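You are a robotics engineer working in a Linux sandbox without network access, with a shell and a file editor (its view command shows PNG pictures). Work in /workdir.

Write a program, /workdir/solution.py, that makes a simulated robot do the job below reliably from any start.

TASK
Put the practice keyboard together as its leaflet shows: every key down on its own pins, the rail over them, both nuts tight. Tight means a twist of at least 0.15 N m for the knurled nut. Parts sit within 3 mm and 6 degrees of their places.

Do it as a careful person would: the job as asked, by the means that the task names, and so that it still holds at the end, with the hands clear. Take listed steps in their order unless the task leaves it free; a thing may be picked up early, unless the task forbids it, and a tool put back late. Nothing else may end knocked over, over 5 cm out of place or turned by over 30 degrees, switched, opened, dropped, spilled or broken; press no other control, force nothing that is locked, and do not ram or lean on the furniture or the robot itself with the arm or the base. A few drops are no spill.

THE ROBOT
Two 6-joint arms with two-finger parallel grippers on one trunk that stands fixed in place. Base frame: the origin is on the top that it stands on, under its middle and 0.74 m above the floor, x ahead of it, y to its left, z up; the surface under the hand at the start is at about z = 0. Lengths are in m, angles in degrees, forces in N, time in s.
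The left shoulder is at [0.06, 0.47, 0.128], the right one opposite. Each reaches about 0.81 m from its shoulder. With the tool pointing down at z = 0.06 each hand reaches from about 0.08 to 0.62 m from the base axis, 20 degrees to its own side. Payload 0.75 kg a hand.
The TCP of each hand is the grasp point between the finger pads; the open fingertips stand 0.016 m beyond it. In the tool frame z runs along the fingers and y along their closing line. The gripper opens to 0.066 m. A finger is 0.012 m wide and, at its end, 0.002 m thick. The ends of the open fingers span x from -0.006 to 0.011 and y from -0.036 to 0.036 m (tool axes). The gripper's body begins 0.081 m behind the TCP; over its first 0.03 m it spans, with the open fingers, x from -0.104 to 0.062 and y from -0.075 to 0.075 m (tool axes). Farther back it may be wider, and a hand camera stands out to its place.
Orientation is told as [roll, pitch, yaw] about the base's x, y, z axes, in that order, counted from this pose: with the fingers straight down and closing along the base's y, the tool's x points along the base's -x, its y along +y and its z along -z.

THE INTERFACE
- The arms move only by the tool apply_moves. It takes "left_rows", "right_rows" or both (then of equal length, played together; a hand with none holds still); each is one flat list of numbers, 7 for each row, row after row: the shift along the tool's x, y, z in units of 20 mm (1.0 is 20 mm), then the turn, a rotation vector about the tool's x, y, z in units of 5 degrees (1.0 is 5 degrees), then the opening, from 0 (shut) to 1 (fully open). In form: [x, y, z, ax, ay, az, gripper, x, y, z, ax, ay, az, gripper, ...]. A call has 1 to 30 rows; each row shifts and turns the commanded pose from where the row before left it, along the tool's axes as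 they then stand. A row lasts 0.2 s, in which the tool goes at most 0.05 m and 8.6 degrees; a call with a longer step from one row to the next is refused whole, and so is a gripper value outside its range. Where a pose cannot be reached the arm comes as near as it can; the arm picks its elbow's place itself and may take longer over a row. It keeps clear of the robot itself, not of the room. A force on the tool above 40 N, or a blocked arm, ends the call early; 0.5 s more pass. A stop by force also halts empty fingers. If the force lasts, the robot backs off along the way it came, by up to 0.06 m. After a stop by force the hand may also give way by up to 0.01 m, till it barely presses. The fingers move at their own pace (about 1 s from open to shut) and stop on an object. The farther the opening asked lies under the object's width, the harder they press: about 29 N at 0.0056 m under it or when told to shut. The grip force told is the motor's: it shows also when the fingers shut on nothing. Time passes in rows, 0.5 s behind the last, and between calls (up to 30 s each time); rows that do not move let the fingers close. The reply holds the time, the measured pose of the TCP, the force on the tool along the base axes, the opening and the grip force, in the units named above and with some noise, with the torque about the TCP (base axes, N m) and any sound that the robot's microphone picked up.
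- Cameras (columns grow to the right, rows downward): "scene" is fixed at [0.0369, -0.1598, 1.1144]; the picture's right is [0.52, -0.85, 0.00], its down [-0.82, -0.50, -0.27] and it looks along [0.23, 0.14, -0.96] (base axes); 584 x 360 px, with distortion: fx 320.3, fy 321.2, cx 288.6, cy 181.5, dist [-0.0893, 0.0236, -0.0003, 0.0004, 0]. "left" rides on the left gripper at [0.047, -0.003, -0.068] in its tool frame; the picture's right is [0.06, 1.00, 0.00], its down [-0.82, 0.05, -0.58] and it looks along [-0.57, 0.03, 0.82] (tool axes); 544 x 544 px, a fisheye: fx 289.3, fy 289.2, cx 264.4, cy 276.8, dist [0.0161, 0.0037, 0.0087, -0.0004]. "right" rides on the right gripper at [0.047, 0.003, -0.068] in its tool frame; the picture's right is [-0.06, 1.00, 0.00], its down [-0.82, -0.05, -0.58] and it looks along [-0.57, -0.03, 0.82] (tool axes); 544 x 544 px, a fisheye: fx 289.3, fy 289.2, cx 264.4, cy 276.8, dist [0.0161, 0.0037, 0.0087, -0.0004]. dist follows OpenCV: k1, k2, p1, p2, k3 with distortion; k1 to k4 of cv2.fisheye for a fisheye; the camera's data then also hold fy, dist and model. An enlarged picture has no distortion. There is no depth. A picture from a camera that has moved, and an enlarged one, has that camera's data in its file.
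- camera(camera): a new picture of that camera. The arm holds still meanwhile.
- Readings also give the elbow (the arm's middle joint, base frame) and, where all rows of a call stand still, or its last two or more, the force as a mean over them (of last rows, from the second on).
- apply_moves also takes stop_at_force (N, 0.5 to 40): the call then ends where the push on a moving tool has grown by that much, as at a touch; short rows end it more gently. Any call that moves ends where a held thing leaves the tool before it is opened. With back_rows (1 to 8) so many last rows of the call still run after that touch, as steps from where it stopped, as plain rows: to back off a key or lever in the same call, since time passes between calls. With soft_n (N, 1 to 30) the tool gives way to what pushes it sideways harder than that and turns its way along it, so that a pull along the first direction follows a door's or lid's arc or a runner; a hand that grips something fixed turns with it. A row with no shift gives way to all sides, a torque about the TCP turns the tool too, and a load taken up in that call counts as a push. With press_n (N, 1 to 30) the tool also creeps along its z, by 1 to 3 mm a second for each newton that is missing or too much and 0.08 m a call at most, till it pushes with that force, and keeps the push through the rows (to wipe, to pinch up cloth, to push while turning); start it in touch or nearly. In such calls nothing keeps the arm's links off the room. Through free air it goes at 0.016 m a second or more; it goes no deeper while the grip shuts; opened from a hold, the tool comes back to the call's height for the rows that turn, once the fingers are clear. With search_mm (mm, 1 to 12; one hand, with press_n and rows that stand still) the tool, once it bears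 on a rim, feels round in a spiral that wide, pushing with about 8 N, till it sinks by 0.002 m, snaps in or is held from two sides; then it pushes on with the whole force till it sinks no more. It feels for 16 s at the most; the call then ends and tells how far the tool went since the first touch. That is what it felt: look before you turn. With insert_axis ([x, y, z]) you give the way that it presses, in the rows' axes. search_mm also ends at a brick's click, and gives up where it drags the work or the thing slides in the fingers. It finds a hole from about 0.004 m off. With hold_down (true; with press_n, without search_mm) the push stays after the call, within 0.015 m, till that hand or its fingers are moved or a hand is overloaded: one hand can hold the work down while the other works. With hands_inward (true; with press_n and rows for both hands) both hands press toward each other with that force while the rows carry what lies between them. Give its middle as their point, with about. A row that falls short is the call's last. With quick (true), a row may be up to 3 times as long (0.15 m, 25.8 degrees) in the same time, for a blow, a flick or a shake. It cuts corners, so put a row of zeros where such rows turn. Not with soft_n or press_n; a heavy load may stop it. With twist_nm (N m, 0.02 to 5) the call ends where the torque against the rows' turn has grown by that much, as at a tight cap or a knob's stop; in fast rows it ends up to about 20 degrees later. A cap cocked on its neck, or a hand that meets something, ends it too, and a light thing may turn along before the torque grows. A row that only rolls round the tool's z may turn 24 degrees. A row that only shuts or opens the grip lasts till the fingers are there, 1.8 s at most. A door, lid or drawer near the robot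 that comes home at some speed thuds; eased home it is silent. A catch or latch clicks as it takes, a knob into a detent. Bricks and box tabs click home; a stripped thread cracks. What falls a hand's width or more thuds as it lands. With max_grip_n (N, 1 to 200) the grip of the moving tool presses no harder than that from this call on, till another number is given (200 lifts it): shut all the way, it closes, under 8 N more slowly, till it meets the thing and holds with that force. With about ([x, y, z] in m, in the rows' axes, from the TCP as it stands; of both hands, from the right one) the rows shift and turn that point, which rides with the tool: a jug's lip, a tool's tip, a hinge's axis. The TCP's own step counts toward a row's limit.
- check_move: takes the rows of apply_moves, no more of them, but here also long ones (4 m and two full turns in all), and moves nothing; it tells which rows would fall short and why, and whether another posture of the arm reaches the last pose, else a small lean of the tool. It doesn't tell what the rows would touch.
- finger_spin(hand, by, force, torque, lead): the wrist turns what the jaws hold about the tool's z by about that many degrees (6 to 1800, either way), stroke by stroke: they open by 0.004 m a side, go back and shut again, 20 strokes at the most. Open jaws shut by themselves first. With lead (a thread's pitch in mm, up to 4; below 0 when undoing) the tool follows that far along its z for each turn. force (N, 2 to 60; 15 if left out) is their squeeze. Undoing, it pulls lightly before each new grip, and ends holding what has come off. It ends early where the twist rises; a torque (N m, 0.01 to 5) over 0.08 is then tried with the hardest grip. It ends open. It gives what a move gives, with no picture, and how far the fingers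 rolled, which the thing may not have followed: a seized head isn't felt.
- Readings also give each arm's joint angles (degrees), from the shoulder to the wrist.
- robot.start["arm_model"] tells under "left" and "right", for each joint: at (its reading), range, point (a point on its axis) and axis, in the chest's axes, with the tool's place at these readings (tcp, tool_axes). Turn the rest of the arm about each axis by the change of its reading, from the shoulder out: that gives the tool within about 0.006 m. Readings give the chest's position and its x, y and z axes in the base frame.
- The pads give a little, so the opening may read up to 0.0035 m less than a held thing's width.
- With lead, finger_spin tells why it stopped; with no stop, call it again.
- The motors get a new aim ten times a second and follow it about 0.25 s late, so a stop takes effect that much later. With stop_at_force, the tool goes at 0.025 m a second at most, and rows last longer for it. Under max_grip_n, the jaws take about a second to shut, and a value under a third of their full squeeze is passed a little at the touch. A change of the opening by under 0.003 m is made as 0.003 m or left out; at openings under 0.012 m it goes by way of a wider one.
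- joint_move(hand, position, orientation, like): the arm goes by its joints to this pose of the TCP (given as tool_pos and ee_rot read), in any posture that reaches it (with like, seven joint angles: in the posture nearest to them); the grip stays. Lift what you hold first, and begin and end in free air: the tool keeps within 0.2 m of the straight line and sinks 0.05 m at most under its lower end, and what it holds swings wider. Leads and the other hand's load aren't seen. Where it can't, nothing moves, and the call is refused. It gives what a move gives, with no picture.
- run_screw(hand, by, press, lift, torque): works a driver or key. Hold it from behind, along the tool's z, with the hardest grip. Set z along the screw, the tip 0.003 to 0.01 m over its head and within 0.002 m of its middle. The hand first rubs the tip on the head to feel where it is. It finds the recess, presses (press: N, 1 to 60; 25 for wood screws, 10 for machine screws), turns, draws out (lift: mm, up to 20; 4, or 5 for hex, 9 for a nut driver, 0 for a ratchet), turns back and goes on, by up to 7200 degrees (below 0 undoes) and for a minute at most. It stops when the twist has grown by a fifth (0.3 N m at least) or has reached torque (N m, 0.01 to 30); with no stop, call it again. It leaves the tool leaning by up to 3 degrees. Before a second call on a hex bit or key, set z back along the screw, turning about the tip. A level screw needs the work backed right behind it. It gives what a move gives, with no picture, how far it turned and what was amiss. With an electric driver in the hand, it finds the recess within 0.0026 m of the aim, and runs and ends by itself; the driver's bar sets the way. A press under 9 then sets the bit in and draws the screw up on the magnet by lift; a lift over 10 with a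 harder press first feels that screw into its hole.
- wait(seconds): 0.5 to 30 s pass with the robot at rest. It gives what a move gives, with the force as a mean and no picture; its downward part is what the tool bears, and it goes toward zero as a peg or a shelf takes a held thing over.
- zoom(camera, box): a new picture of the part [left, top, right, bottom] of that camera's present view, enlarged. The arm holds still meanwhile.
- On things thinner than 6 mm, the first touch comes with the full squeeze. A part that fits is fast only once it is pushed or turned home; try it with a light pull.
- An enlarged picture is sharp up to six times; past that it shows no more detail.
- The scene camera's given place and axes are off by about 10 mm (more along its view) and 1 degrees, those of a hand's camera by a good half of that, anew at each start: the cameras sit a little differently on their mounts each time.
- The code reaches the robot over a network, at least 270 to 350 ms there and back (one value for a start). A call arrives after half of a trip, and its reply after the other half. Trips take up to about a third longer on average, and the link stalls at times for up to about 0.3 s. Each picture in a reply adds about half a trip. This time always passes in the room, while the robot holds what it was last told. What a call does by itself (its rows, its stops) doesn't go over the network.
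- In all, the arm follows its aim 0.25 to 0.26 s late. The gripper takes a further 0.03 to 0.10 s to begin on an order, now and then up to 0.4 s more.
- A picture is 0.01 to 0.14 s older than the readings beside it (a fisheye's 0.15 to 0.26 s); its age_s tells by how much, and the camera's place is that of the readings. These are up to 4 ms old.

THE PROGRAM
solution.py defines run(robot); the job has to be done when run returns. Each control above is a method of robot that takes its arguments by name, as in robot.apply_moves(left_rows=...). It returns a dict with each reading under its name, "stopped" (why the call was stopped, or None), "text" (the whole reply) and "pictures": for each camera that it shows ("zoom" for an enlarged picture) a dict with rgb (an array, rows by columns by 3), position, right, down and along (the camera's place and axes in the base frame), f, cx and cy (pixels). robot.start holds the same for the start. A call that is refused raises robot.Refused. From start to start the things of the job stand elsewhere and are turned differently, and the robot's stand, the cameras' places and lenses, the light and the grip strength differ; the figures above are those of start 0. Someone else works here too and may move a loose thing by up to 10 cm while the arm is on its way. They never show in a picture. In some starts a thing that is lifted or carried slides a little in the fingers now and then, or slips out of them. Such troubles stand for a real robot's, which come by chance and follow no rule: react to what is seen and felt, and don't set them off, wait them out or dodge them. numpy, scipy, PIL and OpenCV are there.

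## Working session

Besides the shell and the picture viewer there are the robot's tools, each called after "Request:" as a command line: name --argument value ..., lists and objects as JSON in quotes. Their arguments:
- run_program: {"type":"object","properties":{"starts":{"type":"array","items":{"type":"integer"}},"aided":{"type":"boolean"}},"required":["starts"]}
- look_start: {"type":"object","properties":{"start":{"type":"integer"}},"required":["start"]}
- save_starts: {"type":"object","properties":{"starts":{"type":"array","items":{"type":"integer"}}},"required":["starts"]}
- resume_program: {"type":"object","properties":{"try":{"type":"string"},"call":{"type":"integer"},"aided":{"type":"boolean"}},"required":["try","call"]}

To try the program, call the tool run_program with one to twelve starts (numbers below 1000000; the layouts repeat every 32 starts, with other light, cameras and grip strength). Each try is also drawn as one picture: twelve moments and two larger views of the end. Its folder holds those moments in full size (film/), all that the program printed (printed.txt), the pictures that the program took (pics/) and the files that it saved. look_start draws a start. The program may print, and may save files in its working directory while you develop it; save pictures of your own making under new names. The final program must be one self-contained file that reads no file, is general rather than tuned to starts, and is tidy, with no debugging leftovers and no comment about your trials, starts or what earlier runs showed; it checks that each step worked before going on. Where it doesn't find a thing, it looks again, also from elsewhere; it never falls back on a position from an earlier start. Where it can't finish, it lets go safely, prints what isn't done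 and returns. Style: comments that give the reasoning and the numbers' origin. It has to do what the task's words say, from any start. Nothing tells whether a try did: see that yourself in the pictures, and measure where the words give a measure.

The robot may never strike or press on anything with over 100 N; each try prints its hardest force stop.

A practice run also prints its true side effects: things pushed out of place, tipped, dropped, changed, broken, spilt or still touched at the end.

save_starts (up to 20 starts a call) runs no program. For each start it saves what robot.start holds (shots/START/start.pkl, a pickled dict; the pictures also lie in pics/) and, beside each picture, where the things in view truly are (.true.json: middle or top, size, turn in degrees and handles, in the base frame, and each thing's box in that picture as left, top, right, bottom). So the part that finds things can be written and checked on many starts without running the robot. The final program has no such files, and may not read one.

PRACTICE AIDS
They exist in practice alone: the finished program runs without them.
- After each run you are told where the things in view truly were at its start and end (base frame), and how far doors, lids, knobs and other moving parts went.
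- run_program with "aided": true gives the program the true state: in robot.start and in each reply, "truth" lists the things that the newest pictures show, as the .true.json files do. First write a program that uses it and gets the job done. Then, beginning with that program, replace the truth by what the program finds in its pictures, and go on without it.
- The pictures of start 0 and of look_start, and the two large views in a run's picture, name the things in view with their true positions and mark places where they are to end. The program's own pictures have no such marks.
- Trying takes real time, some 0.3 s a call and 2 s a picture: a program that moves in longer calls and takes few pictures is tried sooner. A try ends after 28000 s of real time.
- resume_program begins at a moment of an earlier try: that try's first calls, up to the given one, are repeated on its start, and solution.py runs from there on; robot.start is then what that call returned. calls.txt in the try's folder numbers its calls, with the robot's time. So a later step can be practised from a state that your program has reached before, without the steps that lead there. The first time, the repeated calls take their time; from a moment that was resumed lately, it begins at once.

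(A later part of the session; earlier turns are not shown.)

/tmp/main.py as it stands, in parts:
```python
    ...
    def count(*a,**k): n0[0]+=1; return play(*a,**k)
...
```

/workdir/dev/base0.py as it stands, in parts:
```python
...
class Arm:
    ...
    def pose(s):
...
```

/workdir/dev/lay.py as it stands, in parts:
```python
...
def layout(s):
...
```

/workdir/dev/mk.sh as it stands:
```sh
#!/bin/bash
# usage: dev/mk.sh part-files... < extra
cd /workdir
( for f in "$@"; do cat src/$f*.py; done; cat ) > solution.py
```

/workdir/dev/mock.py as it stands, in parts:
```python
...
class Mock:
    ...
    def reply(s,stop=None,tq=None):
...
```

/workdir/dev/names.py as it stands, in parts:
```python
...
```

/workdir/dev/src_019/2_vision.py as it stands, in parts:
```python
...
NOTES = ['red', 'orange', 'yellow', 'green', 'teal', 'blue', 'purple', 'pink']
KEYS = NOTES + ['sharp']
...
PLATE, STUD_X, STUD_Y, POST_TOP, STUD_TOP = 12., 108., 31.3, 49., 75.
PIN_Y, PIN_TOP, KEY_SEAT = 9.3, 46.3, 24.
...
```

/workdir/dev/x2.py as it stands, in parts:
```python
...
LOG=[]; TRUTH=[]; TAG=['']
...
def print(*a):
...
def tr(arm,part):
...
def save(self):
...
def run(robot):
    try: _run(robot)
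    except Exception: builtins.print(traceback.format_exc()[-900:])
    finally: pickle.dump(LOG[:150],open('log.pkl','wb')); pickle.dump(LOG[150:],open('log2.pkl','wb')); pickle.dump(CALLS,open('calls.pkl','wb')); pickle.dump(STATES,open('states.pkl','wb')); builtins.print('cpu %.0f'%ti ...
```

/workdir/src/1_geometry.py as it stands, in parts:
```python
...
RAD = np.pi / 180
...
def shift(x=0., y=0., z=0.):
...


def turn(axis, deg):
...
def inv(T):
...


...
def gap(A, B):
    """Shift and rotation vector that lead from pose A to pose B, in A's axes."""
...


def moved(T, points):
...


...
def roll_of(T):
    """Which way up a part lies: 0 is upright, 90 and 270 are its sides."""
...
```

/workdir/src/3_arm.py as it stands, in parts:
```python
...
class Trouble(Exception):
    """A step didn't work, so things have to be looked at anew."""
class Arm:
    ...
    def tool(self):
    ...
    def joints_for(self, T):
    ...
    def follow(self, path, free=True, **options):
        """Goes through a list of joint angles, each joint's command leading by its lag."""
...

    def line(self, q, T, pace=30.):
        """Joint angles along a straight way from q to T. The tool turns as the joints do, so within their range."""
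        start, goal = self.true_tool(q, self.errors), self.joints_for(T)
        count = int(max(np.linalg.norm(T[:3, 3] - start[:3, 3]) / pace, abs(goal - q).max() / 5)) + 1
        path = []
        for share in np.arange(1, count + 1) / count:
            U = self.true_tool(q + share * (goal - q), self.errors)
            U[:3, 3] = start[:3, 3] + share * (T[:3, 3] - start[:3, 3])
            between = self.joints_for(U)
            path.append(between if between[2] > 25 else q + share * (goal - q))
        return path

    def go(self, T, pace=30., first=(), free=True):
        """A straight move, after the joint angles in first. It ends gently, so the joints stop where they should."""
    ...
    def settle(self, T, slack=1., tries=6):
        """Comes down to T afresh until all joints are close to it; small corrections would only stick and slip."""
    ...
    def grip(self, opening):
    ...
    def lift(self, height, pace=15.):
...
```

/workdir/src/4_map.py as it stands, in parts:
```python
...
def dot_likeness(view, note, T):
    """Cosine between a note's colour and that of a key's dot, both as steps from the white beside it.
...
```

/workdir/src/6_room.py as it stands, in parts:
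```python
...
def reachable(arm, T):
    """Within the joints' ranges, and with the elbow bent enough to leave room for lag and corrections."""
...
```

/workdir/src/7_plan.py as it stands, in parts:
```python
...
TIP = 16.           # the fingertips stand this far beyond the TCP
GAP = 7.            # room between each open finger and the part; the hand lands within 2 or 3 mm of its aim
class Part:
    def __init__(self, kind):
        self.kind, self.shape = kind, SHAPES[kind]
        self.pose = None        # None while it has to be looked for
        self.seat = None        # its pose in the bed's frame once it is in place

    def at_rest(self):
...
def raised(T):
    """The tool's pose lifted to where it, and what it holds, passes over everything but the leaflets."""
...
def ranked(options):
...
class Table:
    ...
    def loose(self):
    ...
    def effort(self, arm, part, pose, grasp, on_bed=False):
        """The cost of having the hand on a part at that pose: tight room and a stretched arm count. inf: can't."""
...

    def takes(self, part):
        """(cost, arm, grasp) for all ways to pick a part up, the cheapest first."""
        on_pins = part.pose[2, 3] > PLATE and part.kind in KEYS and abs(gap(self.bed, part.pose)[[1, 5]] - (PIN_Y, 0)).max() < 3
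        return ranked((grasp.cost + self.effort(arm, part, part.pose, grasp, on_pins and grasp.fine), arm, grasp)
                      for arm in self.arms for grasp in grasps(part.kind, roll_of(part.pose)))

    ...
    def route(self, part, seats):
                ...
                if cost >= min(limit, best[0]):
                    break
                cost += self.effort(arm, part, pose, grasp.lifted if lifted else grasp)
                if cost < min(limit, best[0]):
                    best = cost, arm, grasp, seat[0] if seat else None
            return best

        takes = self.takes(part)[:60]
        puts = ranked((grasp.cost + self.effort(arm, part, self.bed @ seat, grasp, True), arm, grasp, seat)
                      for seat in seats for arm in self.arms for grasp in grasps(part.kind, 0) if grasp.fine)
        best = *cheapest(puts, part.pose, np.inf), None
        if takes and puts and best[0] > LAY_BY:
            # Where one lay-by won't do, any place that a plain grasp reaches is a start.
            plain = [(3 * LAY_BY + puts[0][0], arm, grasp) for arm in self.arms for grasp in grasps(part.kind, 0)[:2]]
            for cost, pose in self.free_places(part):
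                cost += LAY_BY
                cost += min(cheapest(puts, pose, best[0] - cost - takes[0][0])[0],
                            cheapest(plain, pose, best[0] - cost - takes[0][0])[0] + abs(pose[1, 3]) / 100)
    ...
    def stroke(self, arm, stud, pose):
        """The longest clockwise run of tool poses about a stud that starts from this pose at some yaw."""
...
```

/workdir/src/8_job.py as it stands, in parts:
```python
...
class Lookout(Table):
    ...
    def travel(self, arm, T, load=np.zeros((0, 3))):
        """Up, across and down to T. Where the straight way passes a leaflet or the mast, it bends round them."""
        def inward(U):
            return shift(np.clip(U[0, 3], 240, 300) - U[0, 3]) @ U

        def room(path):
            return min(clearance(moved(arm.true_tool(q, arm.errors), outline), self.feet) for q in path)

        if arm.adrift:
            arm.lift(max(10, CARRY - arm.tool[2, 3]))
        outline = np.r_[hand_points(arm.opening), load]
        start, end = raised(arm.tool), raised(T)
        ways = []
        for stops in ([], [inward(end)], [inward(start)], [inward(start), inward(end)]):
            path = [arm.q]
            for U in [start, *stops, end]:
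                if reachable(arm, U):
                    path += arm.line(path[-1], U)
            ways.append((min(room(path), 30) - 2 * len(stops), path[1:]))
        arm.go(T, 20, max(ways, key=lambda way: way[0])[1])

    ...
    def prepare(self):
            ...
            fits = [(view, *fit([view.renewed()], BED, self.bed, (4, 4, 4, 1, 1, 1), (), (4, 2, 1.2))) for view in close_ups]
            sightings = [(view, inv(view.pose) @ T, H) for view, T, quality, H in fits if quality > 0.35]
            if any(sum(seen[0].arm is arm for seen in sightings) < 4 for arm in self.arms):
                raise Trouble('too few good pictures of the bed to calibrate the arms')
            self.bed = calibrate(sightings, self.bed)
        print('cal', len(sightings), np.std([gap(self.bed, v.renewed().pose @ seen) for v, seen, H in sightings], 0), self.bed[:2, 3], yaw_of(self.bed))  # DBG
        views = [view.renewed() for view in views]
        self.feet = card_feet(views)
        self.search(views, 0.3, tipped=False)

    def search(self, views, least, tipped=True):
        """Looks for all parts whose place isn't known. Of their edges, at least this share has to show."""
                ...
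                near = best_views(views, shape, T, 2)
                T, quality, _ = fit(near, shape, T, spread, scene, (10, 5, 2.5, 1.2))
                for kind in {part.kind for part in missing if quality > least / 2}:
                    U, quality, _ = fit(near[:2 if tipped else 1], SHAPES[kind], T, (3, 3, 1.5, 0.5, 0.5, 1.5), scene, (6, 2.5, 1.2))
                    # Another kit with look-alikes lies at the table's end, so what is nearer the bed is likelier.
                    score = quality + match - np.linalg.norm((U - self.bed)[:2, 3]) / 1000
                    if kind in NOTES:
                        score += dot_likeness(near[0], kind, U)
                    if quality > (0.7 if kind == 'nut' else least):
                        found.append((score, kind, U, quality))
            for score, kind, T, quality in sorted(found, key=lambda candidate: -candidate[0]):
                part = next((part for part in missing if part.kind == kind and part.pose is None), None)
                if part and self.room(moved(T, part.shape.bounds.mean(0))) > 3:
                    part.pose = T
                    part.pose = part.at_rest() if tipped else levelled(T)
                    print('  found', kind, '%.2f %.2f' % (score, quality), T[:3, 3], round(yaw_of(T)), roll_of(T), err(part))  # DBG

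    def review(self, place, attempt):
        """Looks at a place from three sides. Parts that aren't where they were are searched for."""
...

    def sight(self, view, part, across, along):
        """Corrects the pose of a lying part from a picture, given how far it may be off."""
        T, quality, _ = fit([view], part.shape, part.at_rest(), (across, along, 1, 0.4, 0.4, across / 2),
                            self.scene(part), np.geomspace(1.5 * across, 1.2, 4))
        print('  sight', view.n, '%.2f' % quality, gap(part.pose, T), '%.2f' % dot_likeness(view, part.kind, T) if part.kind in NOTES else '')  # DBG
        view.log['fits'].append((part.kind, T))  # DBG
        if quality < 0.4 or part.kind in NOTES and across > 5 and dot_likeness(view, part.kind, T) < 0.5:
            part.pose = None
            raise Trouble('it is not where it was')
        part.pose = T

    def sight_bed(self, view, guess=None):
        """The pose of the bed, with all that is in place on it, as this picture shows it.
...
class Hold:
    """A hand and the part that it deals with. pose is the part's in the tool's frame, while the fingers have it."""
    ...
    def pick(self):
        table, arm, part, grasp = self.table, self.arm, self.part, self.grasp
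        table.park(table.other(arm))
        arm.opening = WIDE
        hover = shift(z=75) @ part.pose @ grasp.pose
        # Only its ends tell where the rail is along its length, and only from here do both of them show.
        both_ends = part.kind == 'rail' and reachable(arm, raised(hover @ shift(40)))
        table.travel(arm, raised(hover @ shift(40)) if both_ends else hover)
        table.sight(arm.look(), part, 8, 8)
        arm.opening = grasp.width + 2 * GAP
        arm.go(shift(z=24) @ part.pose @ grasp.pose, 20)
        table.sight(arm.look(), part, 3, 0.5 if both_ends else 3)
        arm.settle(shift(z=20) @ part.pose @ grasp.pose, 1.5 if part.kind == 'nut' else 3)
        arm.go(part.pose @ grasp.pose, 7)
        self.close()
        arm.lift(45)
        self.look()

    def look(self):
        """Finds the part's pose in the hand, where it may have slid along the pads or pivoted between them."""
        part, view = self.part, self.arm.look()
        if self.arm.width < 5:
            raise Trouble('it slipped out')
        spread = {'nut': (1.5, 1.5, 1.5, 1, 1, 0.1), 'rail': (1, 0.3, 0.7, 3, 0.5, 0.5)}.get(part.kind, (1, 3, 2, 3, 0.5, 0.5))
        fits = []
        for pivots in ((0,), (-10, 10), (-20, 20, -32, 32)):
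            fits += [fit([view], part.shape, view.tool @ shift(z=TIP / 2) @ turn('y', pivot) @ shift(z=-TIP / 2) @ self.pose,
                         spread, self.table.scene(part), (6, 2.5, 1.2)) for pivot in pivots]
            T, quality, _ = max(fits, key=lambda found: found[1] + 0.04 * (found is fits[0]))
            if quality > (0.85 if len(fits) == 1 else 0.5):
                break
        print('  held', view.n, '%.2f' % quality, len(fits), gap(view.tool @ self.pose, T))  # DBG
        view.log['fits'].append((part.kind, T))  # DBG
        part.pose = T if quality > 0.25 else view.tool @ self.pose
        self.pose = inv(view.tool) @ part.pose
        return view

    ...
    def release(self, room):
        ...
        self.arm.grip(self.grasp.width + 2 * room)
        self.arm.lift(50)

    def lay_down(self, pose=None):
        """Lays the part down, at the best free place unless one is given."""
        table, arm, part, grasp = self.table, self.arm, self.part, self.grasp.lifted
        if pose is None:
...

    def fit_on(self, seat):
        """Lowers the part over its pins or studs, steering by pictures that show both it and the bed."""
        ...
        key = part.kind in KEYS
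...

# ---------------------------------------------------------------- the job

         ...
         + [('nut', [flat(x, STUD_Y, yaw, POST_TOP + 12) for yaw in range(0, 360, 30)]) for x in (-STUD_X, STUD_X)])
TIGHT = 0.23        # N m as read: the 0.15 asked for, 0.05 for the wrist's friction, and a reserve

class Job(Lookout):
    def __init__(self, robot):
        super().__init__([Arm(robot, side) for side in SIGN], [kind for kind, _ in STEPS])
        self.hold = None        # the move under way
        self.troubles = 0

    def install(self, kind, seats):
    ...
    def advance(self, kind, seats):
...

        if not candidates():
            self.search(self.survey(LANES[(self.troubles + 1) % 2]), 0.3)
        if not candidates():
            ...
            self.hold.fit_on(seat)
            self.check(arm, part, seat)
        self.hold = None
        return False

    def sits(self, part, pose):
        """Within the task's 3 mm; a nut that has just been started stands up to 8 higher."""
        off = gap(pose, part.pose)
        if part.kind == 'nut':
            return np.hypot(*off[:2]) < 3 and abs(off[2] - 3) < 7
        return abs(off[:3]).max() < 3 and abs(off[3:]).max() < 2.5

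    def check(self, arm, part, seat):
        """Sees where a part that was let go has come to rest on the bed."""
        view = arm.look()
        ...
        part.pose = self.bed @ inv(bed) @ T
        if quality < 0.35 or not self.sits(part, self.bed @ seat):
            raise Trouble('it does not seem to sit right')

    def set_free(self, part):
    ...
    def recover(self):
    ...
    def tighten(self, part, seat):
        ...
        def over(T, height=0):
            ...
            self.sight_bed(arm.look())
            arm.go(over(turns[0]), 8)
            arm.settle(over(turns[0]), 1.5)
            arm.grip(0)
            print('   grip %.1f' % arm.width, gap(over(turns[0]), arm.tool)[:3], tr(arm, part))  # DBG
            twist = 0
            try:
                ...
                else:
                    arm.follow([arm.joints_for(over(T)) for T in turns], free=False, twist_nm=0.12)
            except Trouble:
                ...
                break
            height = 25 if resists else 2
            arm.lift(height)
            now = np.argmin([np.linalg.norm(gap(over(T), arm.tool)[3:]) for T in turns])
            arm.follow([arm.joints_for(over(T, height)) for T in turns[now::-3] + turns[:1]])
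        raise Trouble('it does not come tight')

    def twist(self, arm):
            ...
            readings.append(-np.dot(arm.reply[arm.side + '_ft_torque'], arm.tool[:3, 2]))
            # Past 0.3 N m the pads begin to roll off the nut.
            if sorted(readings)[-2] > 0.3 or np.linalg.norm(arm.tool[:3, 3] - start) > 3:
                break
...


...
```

```bash
cd /workdir; grep -h "^  found" runs/02[01]*/log.txt | awk '{k=($2=="sharp"||$2=="rail"||$2=="nut")?$2:"white"; if(!(k in m)||$4<m[k])m[k]=$4} END{for(k in m)print k,m[k]}'; python3 - <<'E'
def sub(f,a,b):
    s=open(f).read(); assert s.count(a)==1,(f,a,s.count(a)); open(f,'w').write(s.replace(a,b))
P='src/7_plan.py'; J='src/8_job.py'; A='src/3_arm.py'
sub(A,'''    def line(self, q, T''','''    def trace(self, poses, **options):
        """Moves as from the first pose through the others, but from where it stands, so that idle joints rest."""
        goals = np.array([self.joints_for(T) for T in poses])
        self.follow(self.q + goals - goals[0], False, **options)

    def line(self, q, T''')
# sight
sub(J,'''    def sight(self, view, part, across, along):
        """Corrects the pose of a lying part from a picture, given how far it may be off."""''','''    def sight(self, view, part, across, along, least):
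        """Corrects the pose of a lying part, given how far it may be off. Returns the share of its edges that show."""''')
sub(J,'''        if quality < 0.4 or part.kind in NOTES and across > 5 and dot_likeness(view, part.kind, T) < 0.5:
            part.pose = None
            raise Trouble('it is not where it was')
        part.pose = T
''','''        if quality < least or part.kind in NOTES and dot_likeness(view, part.kind, T) < 0.1:
            part.pose = None
            raise Trouble('it is not where it was')
        part.pose = T
        return quality
''')
sub(J,'''        table.sight(arm.look(), part, 8, 8)
''','''        # Two parallel edges give any key about 0.45 where another one lies, and a round knob passes for 0.8 of a nut.
        least = {'nut': 0.8, 'rail': 0.35}.get(part.kind, 0.4 if grasp.lie else 0.52)
        quality = table.sight(arm.look(), part, 8, 8, least)
''')
sub(J,'''part, 3, 0.5 if both_ends else 3)''','''part, 3, 0.5 if both_ends else 3, quality * (0.4 if part.kind == 'rail' else 0.65))''')
sub(J,'''key=lambda found: found[1] + 0.04 * (found is fits[0]))
            if quality > (0.85''','''key=lambda found: found[1] + 0.04 if found is fits[0] else found[1] * (found[1] > 0.5))
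            if quality > (0.85''')
sub(J,'self.search(views, 0.3, tipped=False)','self.search(views, 0.42, tipped=False)')
sub(J,'% 2]), 0.3)','% 2]), 0.42)')
sub(J,"(0.7 if kind == 'nut' else least)","(0.8 if kind == 'nut' else least)")
s=open(J).read()
a=s.index('    def fit_on'); b=s.index('# ---------------------------------------------------------------- the job')
s=s[:a]+'''    def above(self, height, x=0., y=0.):
        """The tool's pose that has the part so high over its aim on the bed."""
        return self.bed @ shift(x, y, height) @ self.aim @ inv(self.pose)

    def place(self):
        return (inv(self.bed) @ self.arm.tool @ self.pose)[:3, 3] - self.aim[:3, 3]

    def fit_on(self, seat):
        """Lowers the part over its pins or studs, steering by pictures that show both it and the bed."""
        table, arm, part, above = self.table, self.arm, self.part, self.above
        key = part.kind in KEYS
        entry = (PIN_TOP if key else STUD_TOP) - seat[2, 3]
        # Below the first height, and within that tilt, the part is surely on. It is let go at the second height.
        # The F and the high C slide down the last stretch by themselves, as the fingers don't fit beside them.
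        deep, tilt, lowest = {'rail': (11, 2.5, 0), 'nut': (10.5, 15, 5), 'green': (15, 2.5, 9),
                              'pink': (15, 2.5, 9)}.get(part.kind, (15, 2.5, 1))
        # A sharp's front pin is kept out of the way, by tipping its front up, until the balance pin is in.
        self.bed, self.aim = table.bed, seat @ turn('x', 2 * (part.kind == 'sharp'))
        # From a little in front, the part hides less of the bed.
        overview = shift(*-25 * self.bed[:3, 1]) @ raised(above(0))
        self.carry((overview if reachable(arm, overview) else raised(above(0))) @ self.pose)
        self.bed, binds = table.sight_bed(self.look()), False
        for attempt in range(6):
            if not reachable(arm, above(0)):
                raise Trouble('its place is out of reach with this grasp')
            if not binds:
                arm.go(above(entry + 7), 15, arm.line(arm.q, raised(above(0))) * (attempt == 0))
                self.bed = table.sight_bed(self.look(), self.bed)
                arm.settle(above(entry + 6))
                print('  settled', self.place(), tr(arm, part))  # DBG
                arm.go(above(max(lowest, entry - (6 if part.kind == 'rail' else 12))), 4, free=False)
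            if binds or part.kind == 'rail' or part.kind == 'nut' and attempt > 1:
                self.rub(entry, deep - 2, 2 if key else 7)
            if part.kind == 'nut':
                # Turning eases it onto the stud, and makes the thread take before the fingers let go.
                print('  pushed', self.place())  # DBG
                stud = moved(self.bed, seat[:3, 3])
                arm.trace([shift(*stud) @ T for T in table.stroke(arm, stud, self.grasp.pose)] or [arm.tool])
            self.bed = table.sight_bed(self.look(), self.bed)
            off = gap(self.bed @ self.aim, part.pose)
            print('  off', off, arm.reply[arm.side + '_force'], tr(arm, part))  # DBG
            level = np.hypot(off[3], off[4] * (part.kind == 'nut')) < tilt
            if level and off[2] < deep:
                break
            binds = key and level and off[2] < entry - 2 and not binds
            print('  RETRY', binds)  # DBG
            if not binds:
                arm.lift(entry + 10 - self.place()[2], 5)
        else:
            raise Trouble('it does not go on')
        if part.kind != 'nut':
            arm.go(above(lowest, *(0, 0) if key else self.place()[:2]), 4, free=False)
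        self.release(3 if key else 6)

    def rub(self, entry, deep, most):
        """Presses the part lightly on the pins or studs and moves it in widening circles until it is so deep."""
        arm, centre, level, circles = self.arm, np.zeros(2), entry, 0
        while circles < most and (place := self.place())[2] > deep:
            if place[2] < level - 2.5:
                centre, level, circles = place[:2], place[2], 0
                arm.go(self.above(max(level - 7, 0), *centre), 3, free=False)
            else:
                # Holes are 0.8 mm wider than the studs all round, so that much between circles can't miss them.
                angles = 2 * np.pi * (circles + np.arange(1, 13) / 12)
                points = centre + (1.2 + 0.8 * angles / (2 * np.pi))[:, None] * np.c_[np.cos(angles), np.sin(angles)]
                height = max(min(place[2], entry) - 5, 0)
                arm.follow([arm.joints_for(self.above(height, *point)) for point in points], free=False)
                circles += 1
            print('   rub', circles, self.place(), self.arm.reply[self.arm.side + '_force'])  # DBG

    def jiggle(self, seat):
        """A key on its balance pin may ride on the front pin. Shut fingertips rub it sideways there till it drops."""
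        arm, tips = self.arm, moved(self.grasp.pose, [0, 0, TIP])
        T = self.table.bed @ seat @ shift(*((0, -45, self.part.shape.bounds[1, 2] - 1) - tips))
        arm.opening = 0
        arm.settle(T @ shift(z=18) @ self.grasp.pose)
        arm.go(T @ self.grasp.pose, 5, free=False)
        arm.trace([T @ shift(x) @ self.grasp.pose for x in (0, 1, 2, 0, -1, -2, 0, 2, 3.5, 0, -2, -3.5, 0)])
        arm.opening = 0
        arm.lift(35)


'''+s[b:]
open(J,'w').write(s)
sub(J,'''        self.pose = None

    def close''','''        self.pose = self.bed = self.aim = None

    def close''')
sub(J,'''        arm.opening = 0
        arm.lift(35)''','''        arm.lift(20)
        arm.opening = self.grasp.width + 2 * GAP
        arm.go(self.table.bed @ seat @ shift(z=50) @ self.grasp.pose)''')
sub(J,'''            self.check(arm, part, seat)
''','''            if not self.check(arm, part, seat) and kind in KEYS and self.on_pin(part):
                print('  JIGGLE')  # DBG
                self.hold.jiggle(seat)
                self.check(arm, part, seat)
            if not self.sits(part, self.bed @ seat):
                raise Trouble('it does not sit right')
''')
sub(J,'''        """Within the task's 3 mm; a nut that has just been started stands up to 8 higher."""
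        off = gap(pose, part.pose)
        if part.kind == 'nut':
            return np.hypot(*off[:2]) < 3 and abs(off[2] - 3) < 7
        return abs(off[:3]).max() < 3 and abs(off[3:]).max() < 2.5
''','''        """Height tells best: what is off its pins or studs lies higher. A nut that is only started stands 8 higher."""
        off = gap(pose, part.pose)
        if part.kind == 'nut':
            return np.hypot(*off[:2]) < 4.5 and abs(off[2] - 3) < 8
        front = moved(inv(pose) @ part.pose, [0, -80, 0])[2] if part.kind in NOTES else 0
        return abs(off[:3]).max() < 4.5 and max(off[2], front) < 3 and abs(off[3:]).max() < 2.5
''')
sub(J,'''        """Sees where a part that was let go has come to rest on the bed."""''','''        """Sees where a part that was let go has come to rest on the bed. True if it sits."""''')
sub(J,'''        if quality < 0.35 or not self.sits(part, self.bed @ seat):
            raise Trouble('it does not seem to sit right')
''','''        if quality < 0.35:
            raise Trouble('it does not show in its place')
        return self.sits(part, self.bed @ seat)
''')
sub(P,'''    def takes(self, part):
        """(cost, arm, grasp) for all ways to pick a part up, the cheapest first."""
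        on_pins = part.pose[2, 3] > PLATE and part.kind in KEYS and abs(gap(self.bed, part.pose)[[1, 5]] - (PIN_Y, 0)).max() < 3
''','''    def on_pin(self, part):
        off = gap(self.bed @ shift(0, PIN_Y, KEY_SEAT), part.pose)
        return part.kind in KEYS and abs(off[[1, 5]]).max() < 4 and abs(off[0]) < 100 and -5 < off[2] < 18 and not roll_of(part.pose)

    def takes(self, part):
        """(cost, arm, grasp) for all ways to pick a part up, the cheapest first."""
        on_pins = self.on_pin(part)
''')
sub(P,'''        puts = ranked((grasp.cost + self.effort(arm, part, self.bed @ seat, grasp, True), arm, grasp, seat)
''','''        # A leaning hand has to swing round with a nut, where an upright one only rolls its wrist.
        swing = 0.25 * (part.kind == 'nut')
        puts = ranked((grasp.cost + swing * grasp.lean + self.effort(arm, part, self.bed @ seat, grasp, True), arm, grasp, seat)
''')
sub(J,'TIGHT = 0.23        # N m as read: the 0.15 asked for, 0.05 for the wrist\'s friction, and a reserve','TIGHT = 0.28        # N m as read: the 0.15 asked for, and up to 0.13 that is only the joints\' friction')
sub(J,'''            arm.go(over(turns[0]), 8)
            arm.settle(over(turns[0]), 1.5)
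''','''            arm.settle(over(turns[0]), 1.5)
            if (high := (arm.tool - over(turns[0]))[2, 3]) > 1.5:
                arm.trace([over(turns[0], height) for height in (high, high / 2, 0)])
''')
sub(J,'''arm.follow([arm.joints_for(over(T)) for T in turns], free=False, twist_nm=0.12)''','''arm.trace([over(T) for T in turns], twist_nm=0.12)''')
sub(J,'''                self.hold = None
                return arm.lift(50)
''','''                arm.lift(50)
                self.check(arm, part, seat)
                self.hold = None
                return
''')
sub(J,'''            height = 25 if resists else 2
            arm.lift(height)
            now = np.argmin([np.linalg.norm(gap(over(T), arm.tool)[3:]) for T in turns])
            arm.follow([arm.joints_for(over(T, height)) for T in turns[now::-3] + turns[:1]])
''','''            if arm.adrift:
                arm.lift(25)
            now = np.argmin([np.linalg.norm(gap(over(T), arm.tool)[3:]) for T in turns])
            arm.trace([over(T) for T in turns[now::-3] + turns[:1]])
''')
sub(J,'''            # Past 0.3 N m the pads begin to roll off the nut.
            if sorted(readings)[-2] > 0.3 or''','''            # Past 0.35 N m the pads begin to roll off the nut.
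            if sorted(readings)[-2] > 0.35 or''')
E
cat > dev/x4.py <<'E'
# drop on the bed at one stage, take pictures, stop
class Done(Exception): pass
PLAN={96:0,97:2,98:15,99:4,100:6,101:7,102:9,103:11,104:13,105:14,124:15,107:15}
_carry=Hold.carry
def carry(self,pose):
    job=self.table; k=sum(p.seat is not None for p in job.parts)
    if k>=K and self.aim is not None:
        drop(self,pose)
        if k<12:
            for p in job.loose():
                if p.kind in KEYS and p is not self.part and (t:=[t for t in job.takes(p) if t[1] is self.arm and t[0]<1]):
                    h=job.hold=Hold(job,self.arm,p,t[0][2]); h.pick(); drop(h,pose); break
        raise Done
    _carry(self,pose)
def drop(h,pose):
    job,arm=h.table,h.arm; rng=np.random.default_rng(len(LOG)); print('DROP',h.part.kind,len(LOG))
    d=arm.tool[:3,3]-(pose@inv(h.pose))[:3,3]; d[2]=0; d*=rng.uniform(0,70)/np.linalg.norm(d)
    _carry(h,shift(*d)@pose@turn('z',rng.uniform(-25,25))); arm.grip(arm.width+5); arm.grip(0)
    TAG[0]='review '+h.part.kind; job.recover(); job.review(job.bed[:3,3],5); job.save()
Hold.carry=carry
_run2=run
def run(robot):
    global K
    K=PLAN.get(START(robot),0); builtins.print('K',K); _run2(robot)
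def START(robot):
    b=[k for k in robot.start['truth'] if k['name']=='key bed']
    return min(PLAN,key=lambda s:np.linalg.norm(np.subtract(b[0]['centre'][:2]+[b[0]['yaw']/100],BEDS[s%32]))) if b else 0
E
python3 - <<'E' >> /workdir/dev/x4.py
import sys; sys.path.insert(0,'/workdir/dev')
from lay import layout
print('BEDS=',[(lambda k:k['centre'][:2]+[k['yaw']/100])([k for k in layout(s) if k['name']=='key bed'][0]) for s in range(32)])
E
cd /workdir; cat dev/x2.py | dev/mk.sh 1 2 3 4 5 6 7 8; python3 dev/names.py; timeout 550 python3 dev/mock.py 0 from=12 | tail -5; grep -vE "held|bed |sight" /tmp/mock0/log.txt | cut -c1-120 | head -24
```

```text
nut 0.90
rail 0.52
white 0.45
sharp 0.50
unused [] []
The keyboard is together and both nuts are tight. @ 49
cpu 128
t 555.6999999999884
sharp right -20/90/0/0 goal t 0.0
  down -0.9 0.1 -1.1
  width 8.8 10
  settled [ 0.41  0.63 27.88] 
  off [ 0.3   0.86 10.    0.05 -0.    0.12] [0, 0, 0] 
  SEATED 6 0.72 [-0.3   0.27 -0.61  0.32  0.58 -0.19] 
rail left 0/90/-10/0 goal t 4.5
  down 0.3 -0.5 -1.5
  width 20.8 22
  settled [-0.48  0.36 32.14] 
   rub 0 [-0.75  0.54 11.88] [0, 0, 0]
   rub 0 [-0.16 -0.36  4.44] [0, 0, 0]
  off [ 0.4  -0.2   4.52  0.08 -0.13  0.11] [0, 0, 0] 
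  SEATED 13 0.99 [ 0.05 -0.29 -0.02  0.02  0.02 -0.05] 
nut right 0/60/0/0 (array([111.8 , -61.41]), 0) t 44.4
  down 0.2 0.1 -0.1
  width 23.5 23.5
nut left 0/30/0/0 goal t 97.7
  down -0.1 -0.1 -0.2
  width 23.5 23.5
  settled [-0.15  0.06 20.85] 
  pushed [-0.11  0.09  4.96]
  off [ 0.2  -0.07  5.61  0.03  0.02 44.99] [0, 0, 0] 
  SEATED 24 0.96 [ 0.17 -0.01  5.58  0.35 -0.06 -0.  ] 
```

```bash
cd /workdir; python3 - <<'E'
def sub(f,a,b):
    s=open(f).read(); assert s.count(a)==1,(f,a,s.count(a)); open(f,'w').write(s.replace(a,b))
J='src/8_job.py'
sub(J,"level = np.hypot(off[3], off[4] * (part.kind == 'nut')) < tilt","level = (self.bed @ self.aim)[:3, 2] @ part.pose[:3, 2] > np.cos(tilt * RAD)")
sub(J,"""{'rail': (11, 2.5, 0), 'nut': (10.5, 15, 5), 'green': (15, 2.5, 9),
                              'pink': (15, 2.5, 9)}.get(part.kind, (15, 2.5, 1))""","""{'rail': (11, 3, 0), 'nut': (10.5, 15, 5), 'green': (15, 3, 9),
                              'pink': (15, 3, 9)}.get(part.kind, (15, 3, 1))""")
s=open(J).read().replace('0.42, tipped','0.4, tipped').replace('2]), 0.42)','2]), 0.4)'); open(J,'w').write(s)
E
cat >> dev/x4.py <<'E'
_fit_on=Hold.fit_on
def fit_on(self,seat): _fit_on(self,seat@turn('z',(-1)**K*1.4*(K>=9 and self.part.kind in('green','pink'))))
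Hold.fit_on=fit_on
E
sed -i 's/^class Done(Exception)/class Done(Trouble)/; s/^        raise Done/        raise SystemError("done")/' dev/x4.py
cat dev/x2.py dev/x4.py | dev/mk.sh 1 2 3 4 5 6 7 8; python3 dev/names.py
```

```text
undefined K carry
undefined K run
undefined K fit_on
undefined K fit_on
unused ['Done'] []
```

Request:
run_program --starts '[96]' --aided true

```text
start 96: the program ran to its end; ended at 534 s after 172 calls; force stops 0; side effects: none; picture: runs/022_start96/film.png
truly, at the start (base frame, m): key bed middle [0.305, -0.025, 0.038], turned -99.0 degrees; red dot key middle [0.324, -0.293, 0.009], turned 94.0 degrees; sharp key middle [0.318, 0.201, 0.014], turned -89.0 degrees; orange dot key middle [0.319, 0.385, 0.009], turned -90.0 degrees; sharp key middle [0.268, -0.243, 0.014], turned -87.0 degrees; yellow dot key middle [0.308, 0.327, 0.009], turned -101.0 degrees; green dot key middle [0.299, -0.454, 0.009], turned -93.0 degrees; sharp key middle [0.354, -0.505, 0.014], turned 100.0 degrees; teal dot key middle [0.333, 0.15, 0.009], turned -87.0 degrees; sharp key middle [0.4, 0.461, 0.014], turned -106.0 degrees; blue dot key middle [0.32, -0.193, 0.009], turned -90.0 degrees; sharp key middle [0.354, -0.339, 0.014], turned -87.0 degrees; purple dot key middle [0.28, -0.387, 0.009], turned -84.0 degrees; pink dot key middle [0.292, 0.255, 0.009], turned -82.0 degrees; key stop rail middle [0.475, 0.265, 0.006], turned -90.0 degrees; knurled nut middle [0.571, -0.351, 0.007], turned 68.0 degrees
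truly, at the end (base frame, m): key bed middle [0.305, -0.025, 0.038], turned -99.0 degrees; red dot key middle [0.244, 0.048, 0.033], turned -109.0 degrees; sharp key middle [0.318, 0.201, 0.014], turned -89.0 degrees; orange dot key middle [0.299, 0.115, 0.013], turned -95.0 degrees; sharp key middle [0.268, -0.243, 0.014], turned -87.0 degrees; yellow dot key middle [0.308, 0.327, 0.009], turned -101.0 degrees; green dot key middle [0.299, -0.454, 0.009], turned -93.0 degrees; sharp key middle [0.354, -0.505, 0.014], turned 100.0 degrees; teal dot key middle [0.333, 0.152, 0.009], turned -88.0 degrees; sharp key middle [0.4, 0.461, 0.014], turned -106.0 degrees; blue dot key middle [0.32, -0.193, 0.009], turned -90.0 degrees; sharp key middle [0.354, -0.339, 0.014], turned -87.0 degrees; purple dot key middle [0.28, -0.387, 0.009], turned -84.0 degrees; pink dot key middle [0.292, 0.255, 0.009], turned -82.0 degrees; key stop rail middle [0.475, 0.265, 0.006], turned -90.0 degrees; knurled nut middle [0.571, -0.351, 0.007], turned 68.0 degrees
K 0
; self.save(); return _install(self,kind,seats)
                                     ~~~~~~~~^^^^^^^^^^^^^^^^^
  File "solution.py", line 1377, in install
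    if self.advance(kind, seats):
       ~~~~~~~~~~~~^^^^^^^^^^^^^
  File "solution.py", line 1418, in advance
    self.hold.fit_on(seat)
    ~~~~~~~~~~~~~~~~^^^^^^
  File "solution.py", line 1651, in fit_on
    def fit_on(self,seat): _fit_on(self,seat@turn('z',(-1)**K*1.4*(K>=9 and self.part.kind in('green','pink'))))
                           ~~~~~~~^^^^^^^^^^^^^^^^^^^^^^^^^^^^^^^^^^^^^^^^^^^^^^^^^^^^^^^^^^^^^^^^^^^^^^^^^^^^^^
  File "solution.py", line 1290, in fit_on
    self.carry((overview if reachable(arm, overview) else raised(above(0))) @ self.pose)
    ~~~~~~~~~~^^^^^^^^^^^^^^^^^^^^^^^^^^^^^^^^^^^^^^^^^^^^^^^^^^^^^^^^^^^^^^^^^^^^^^^^^^
  File "solution.py", line 1634, in carry
    raise SystemError("done")
SystemError: done

cpu 107
```

```bash
cd /workdir; sed -i 's/107:15}/107:15,108:5}/' dev/x4.py; sed -i 's/^    except Exception: builtins.print(traceback/    except SystemError: pass\n&/' dev/x2.py; cat dev/x2.py dev/x4.py | dev/mk.sh 1 2 3 4 5 6 7 8; python3 -c "import solution"
```

```text
(no output)
```

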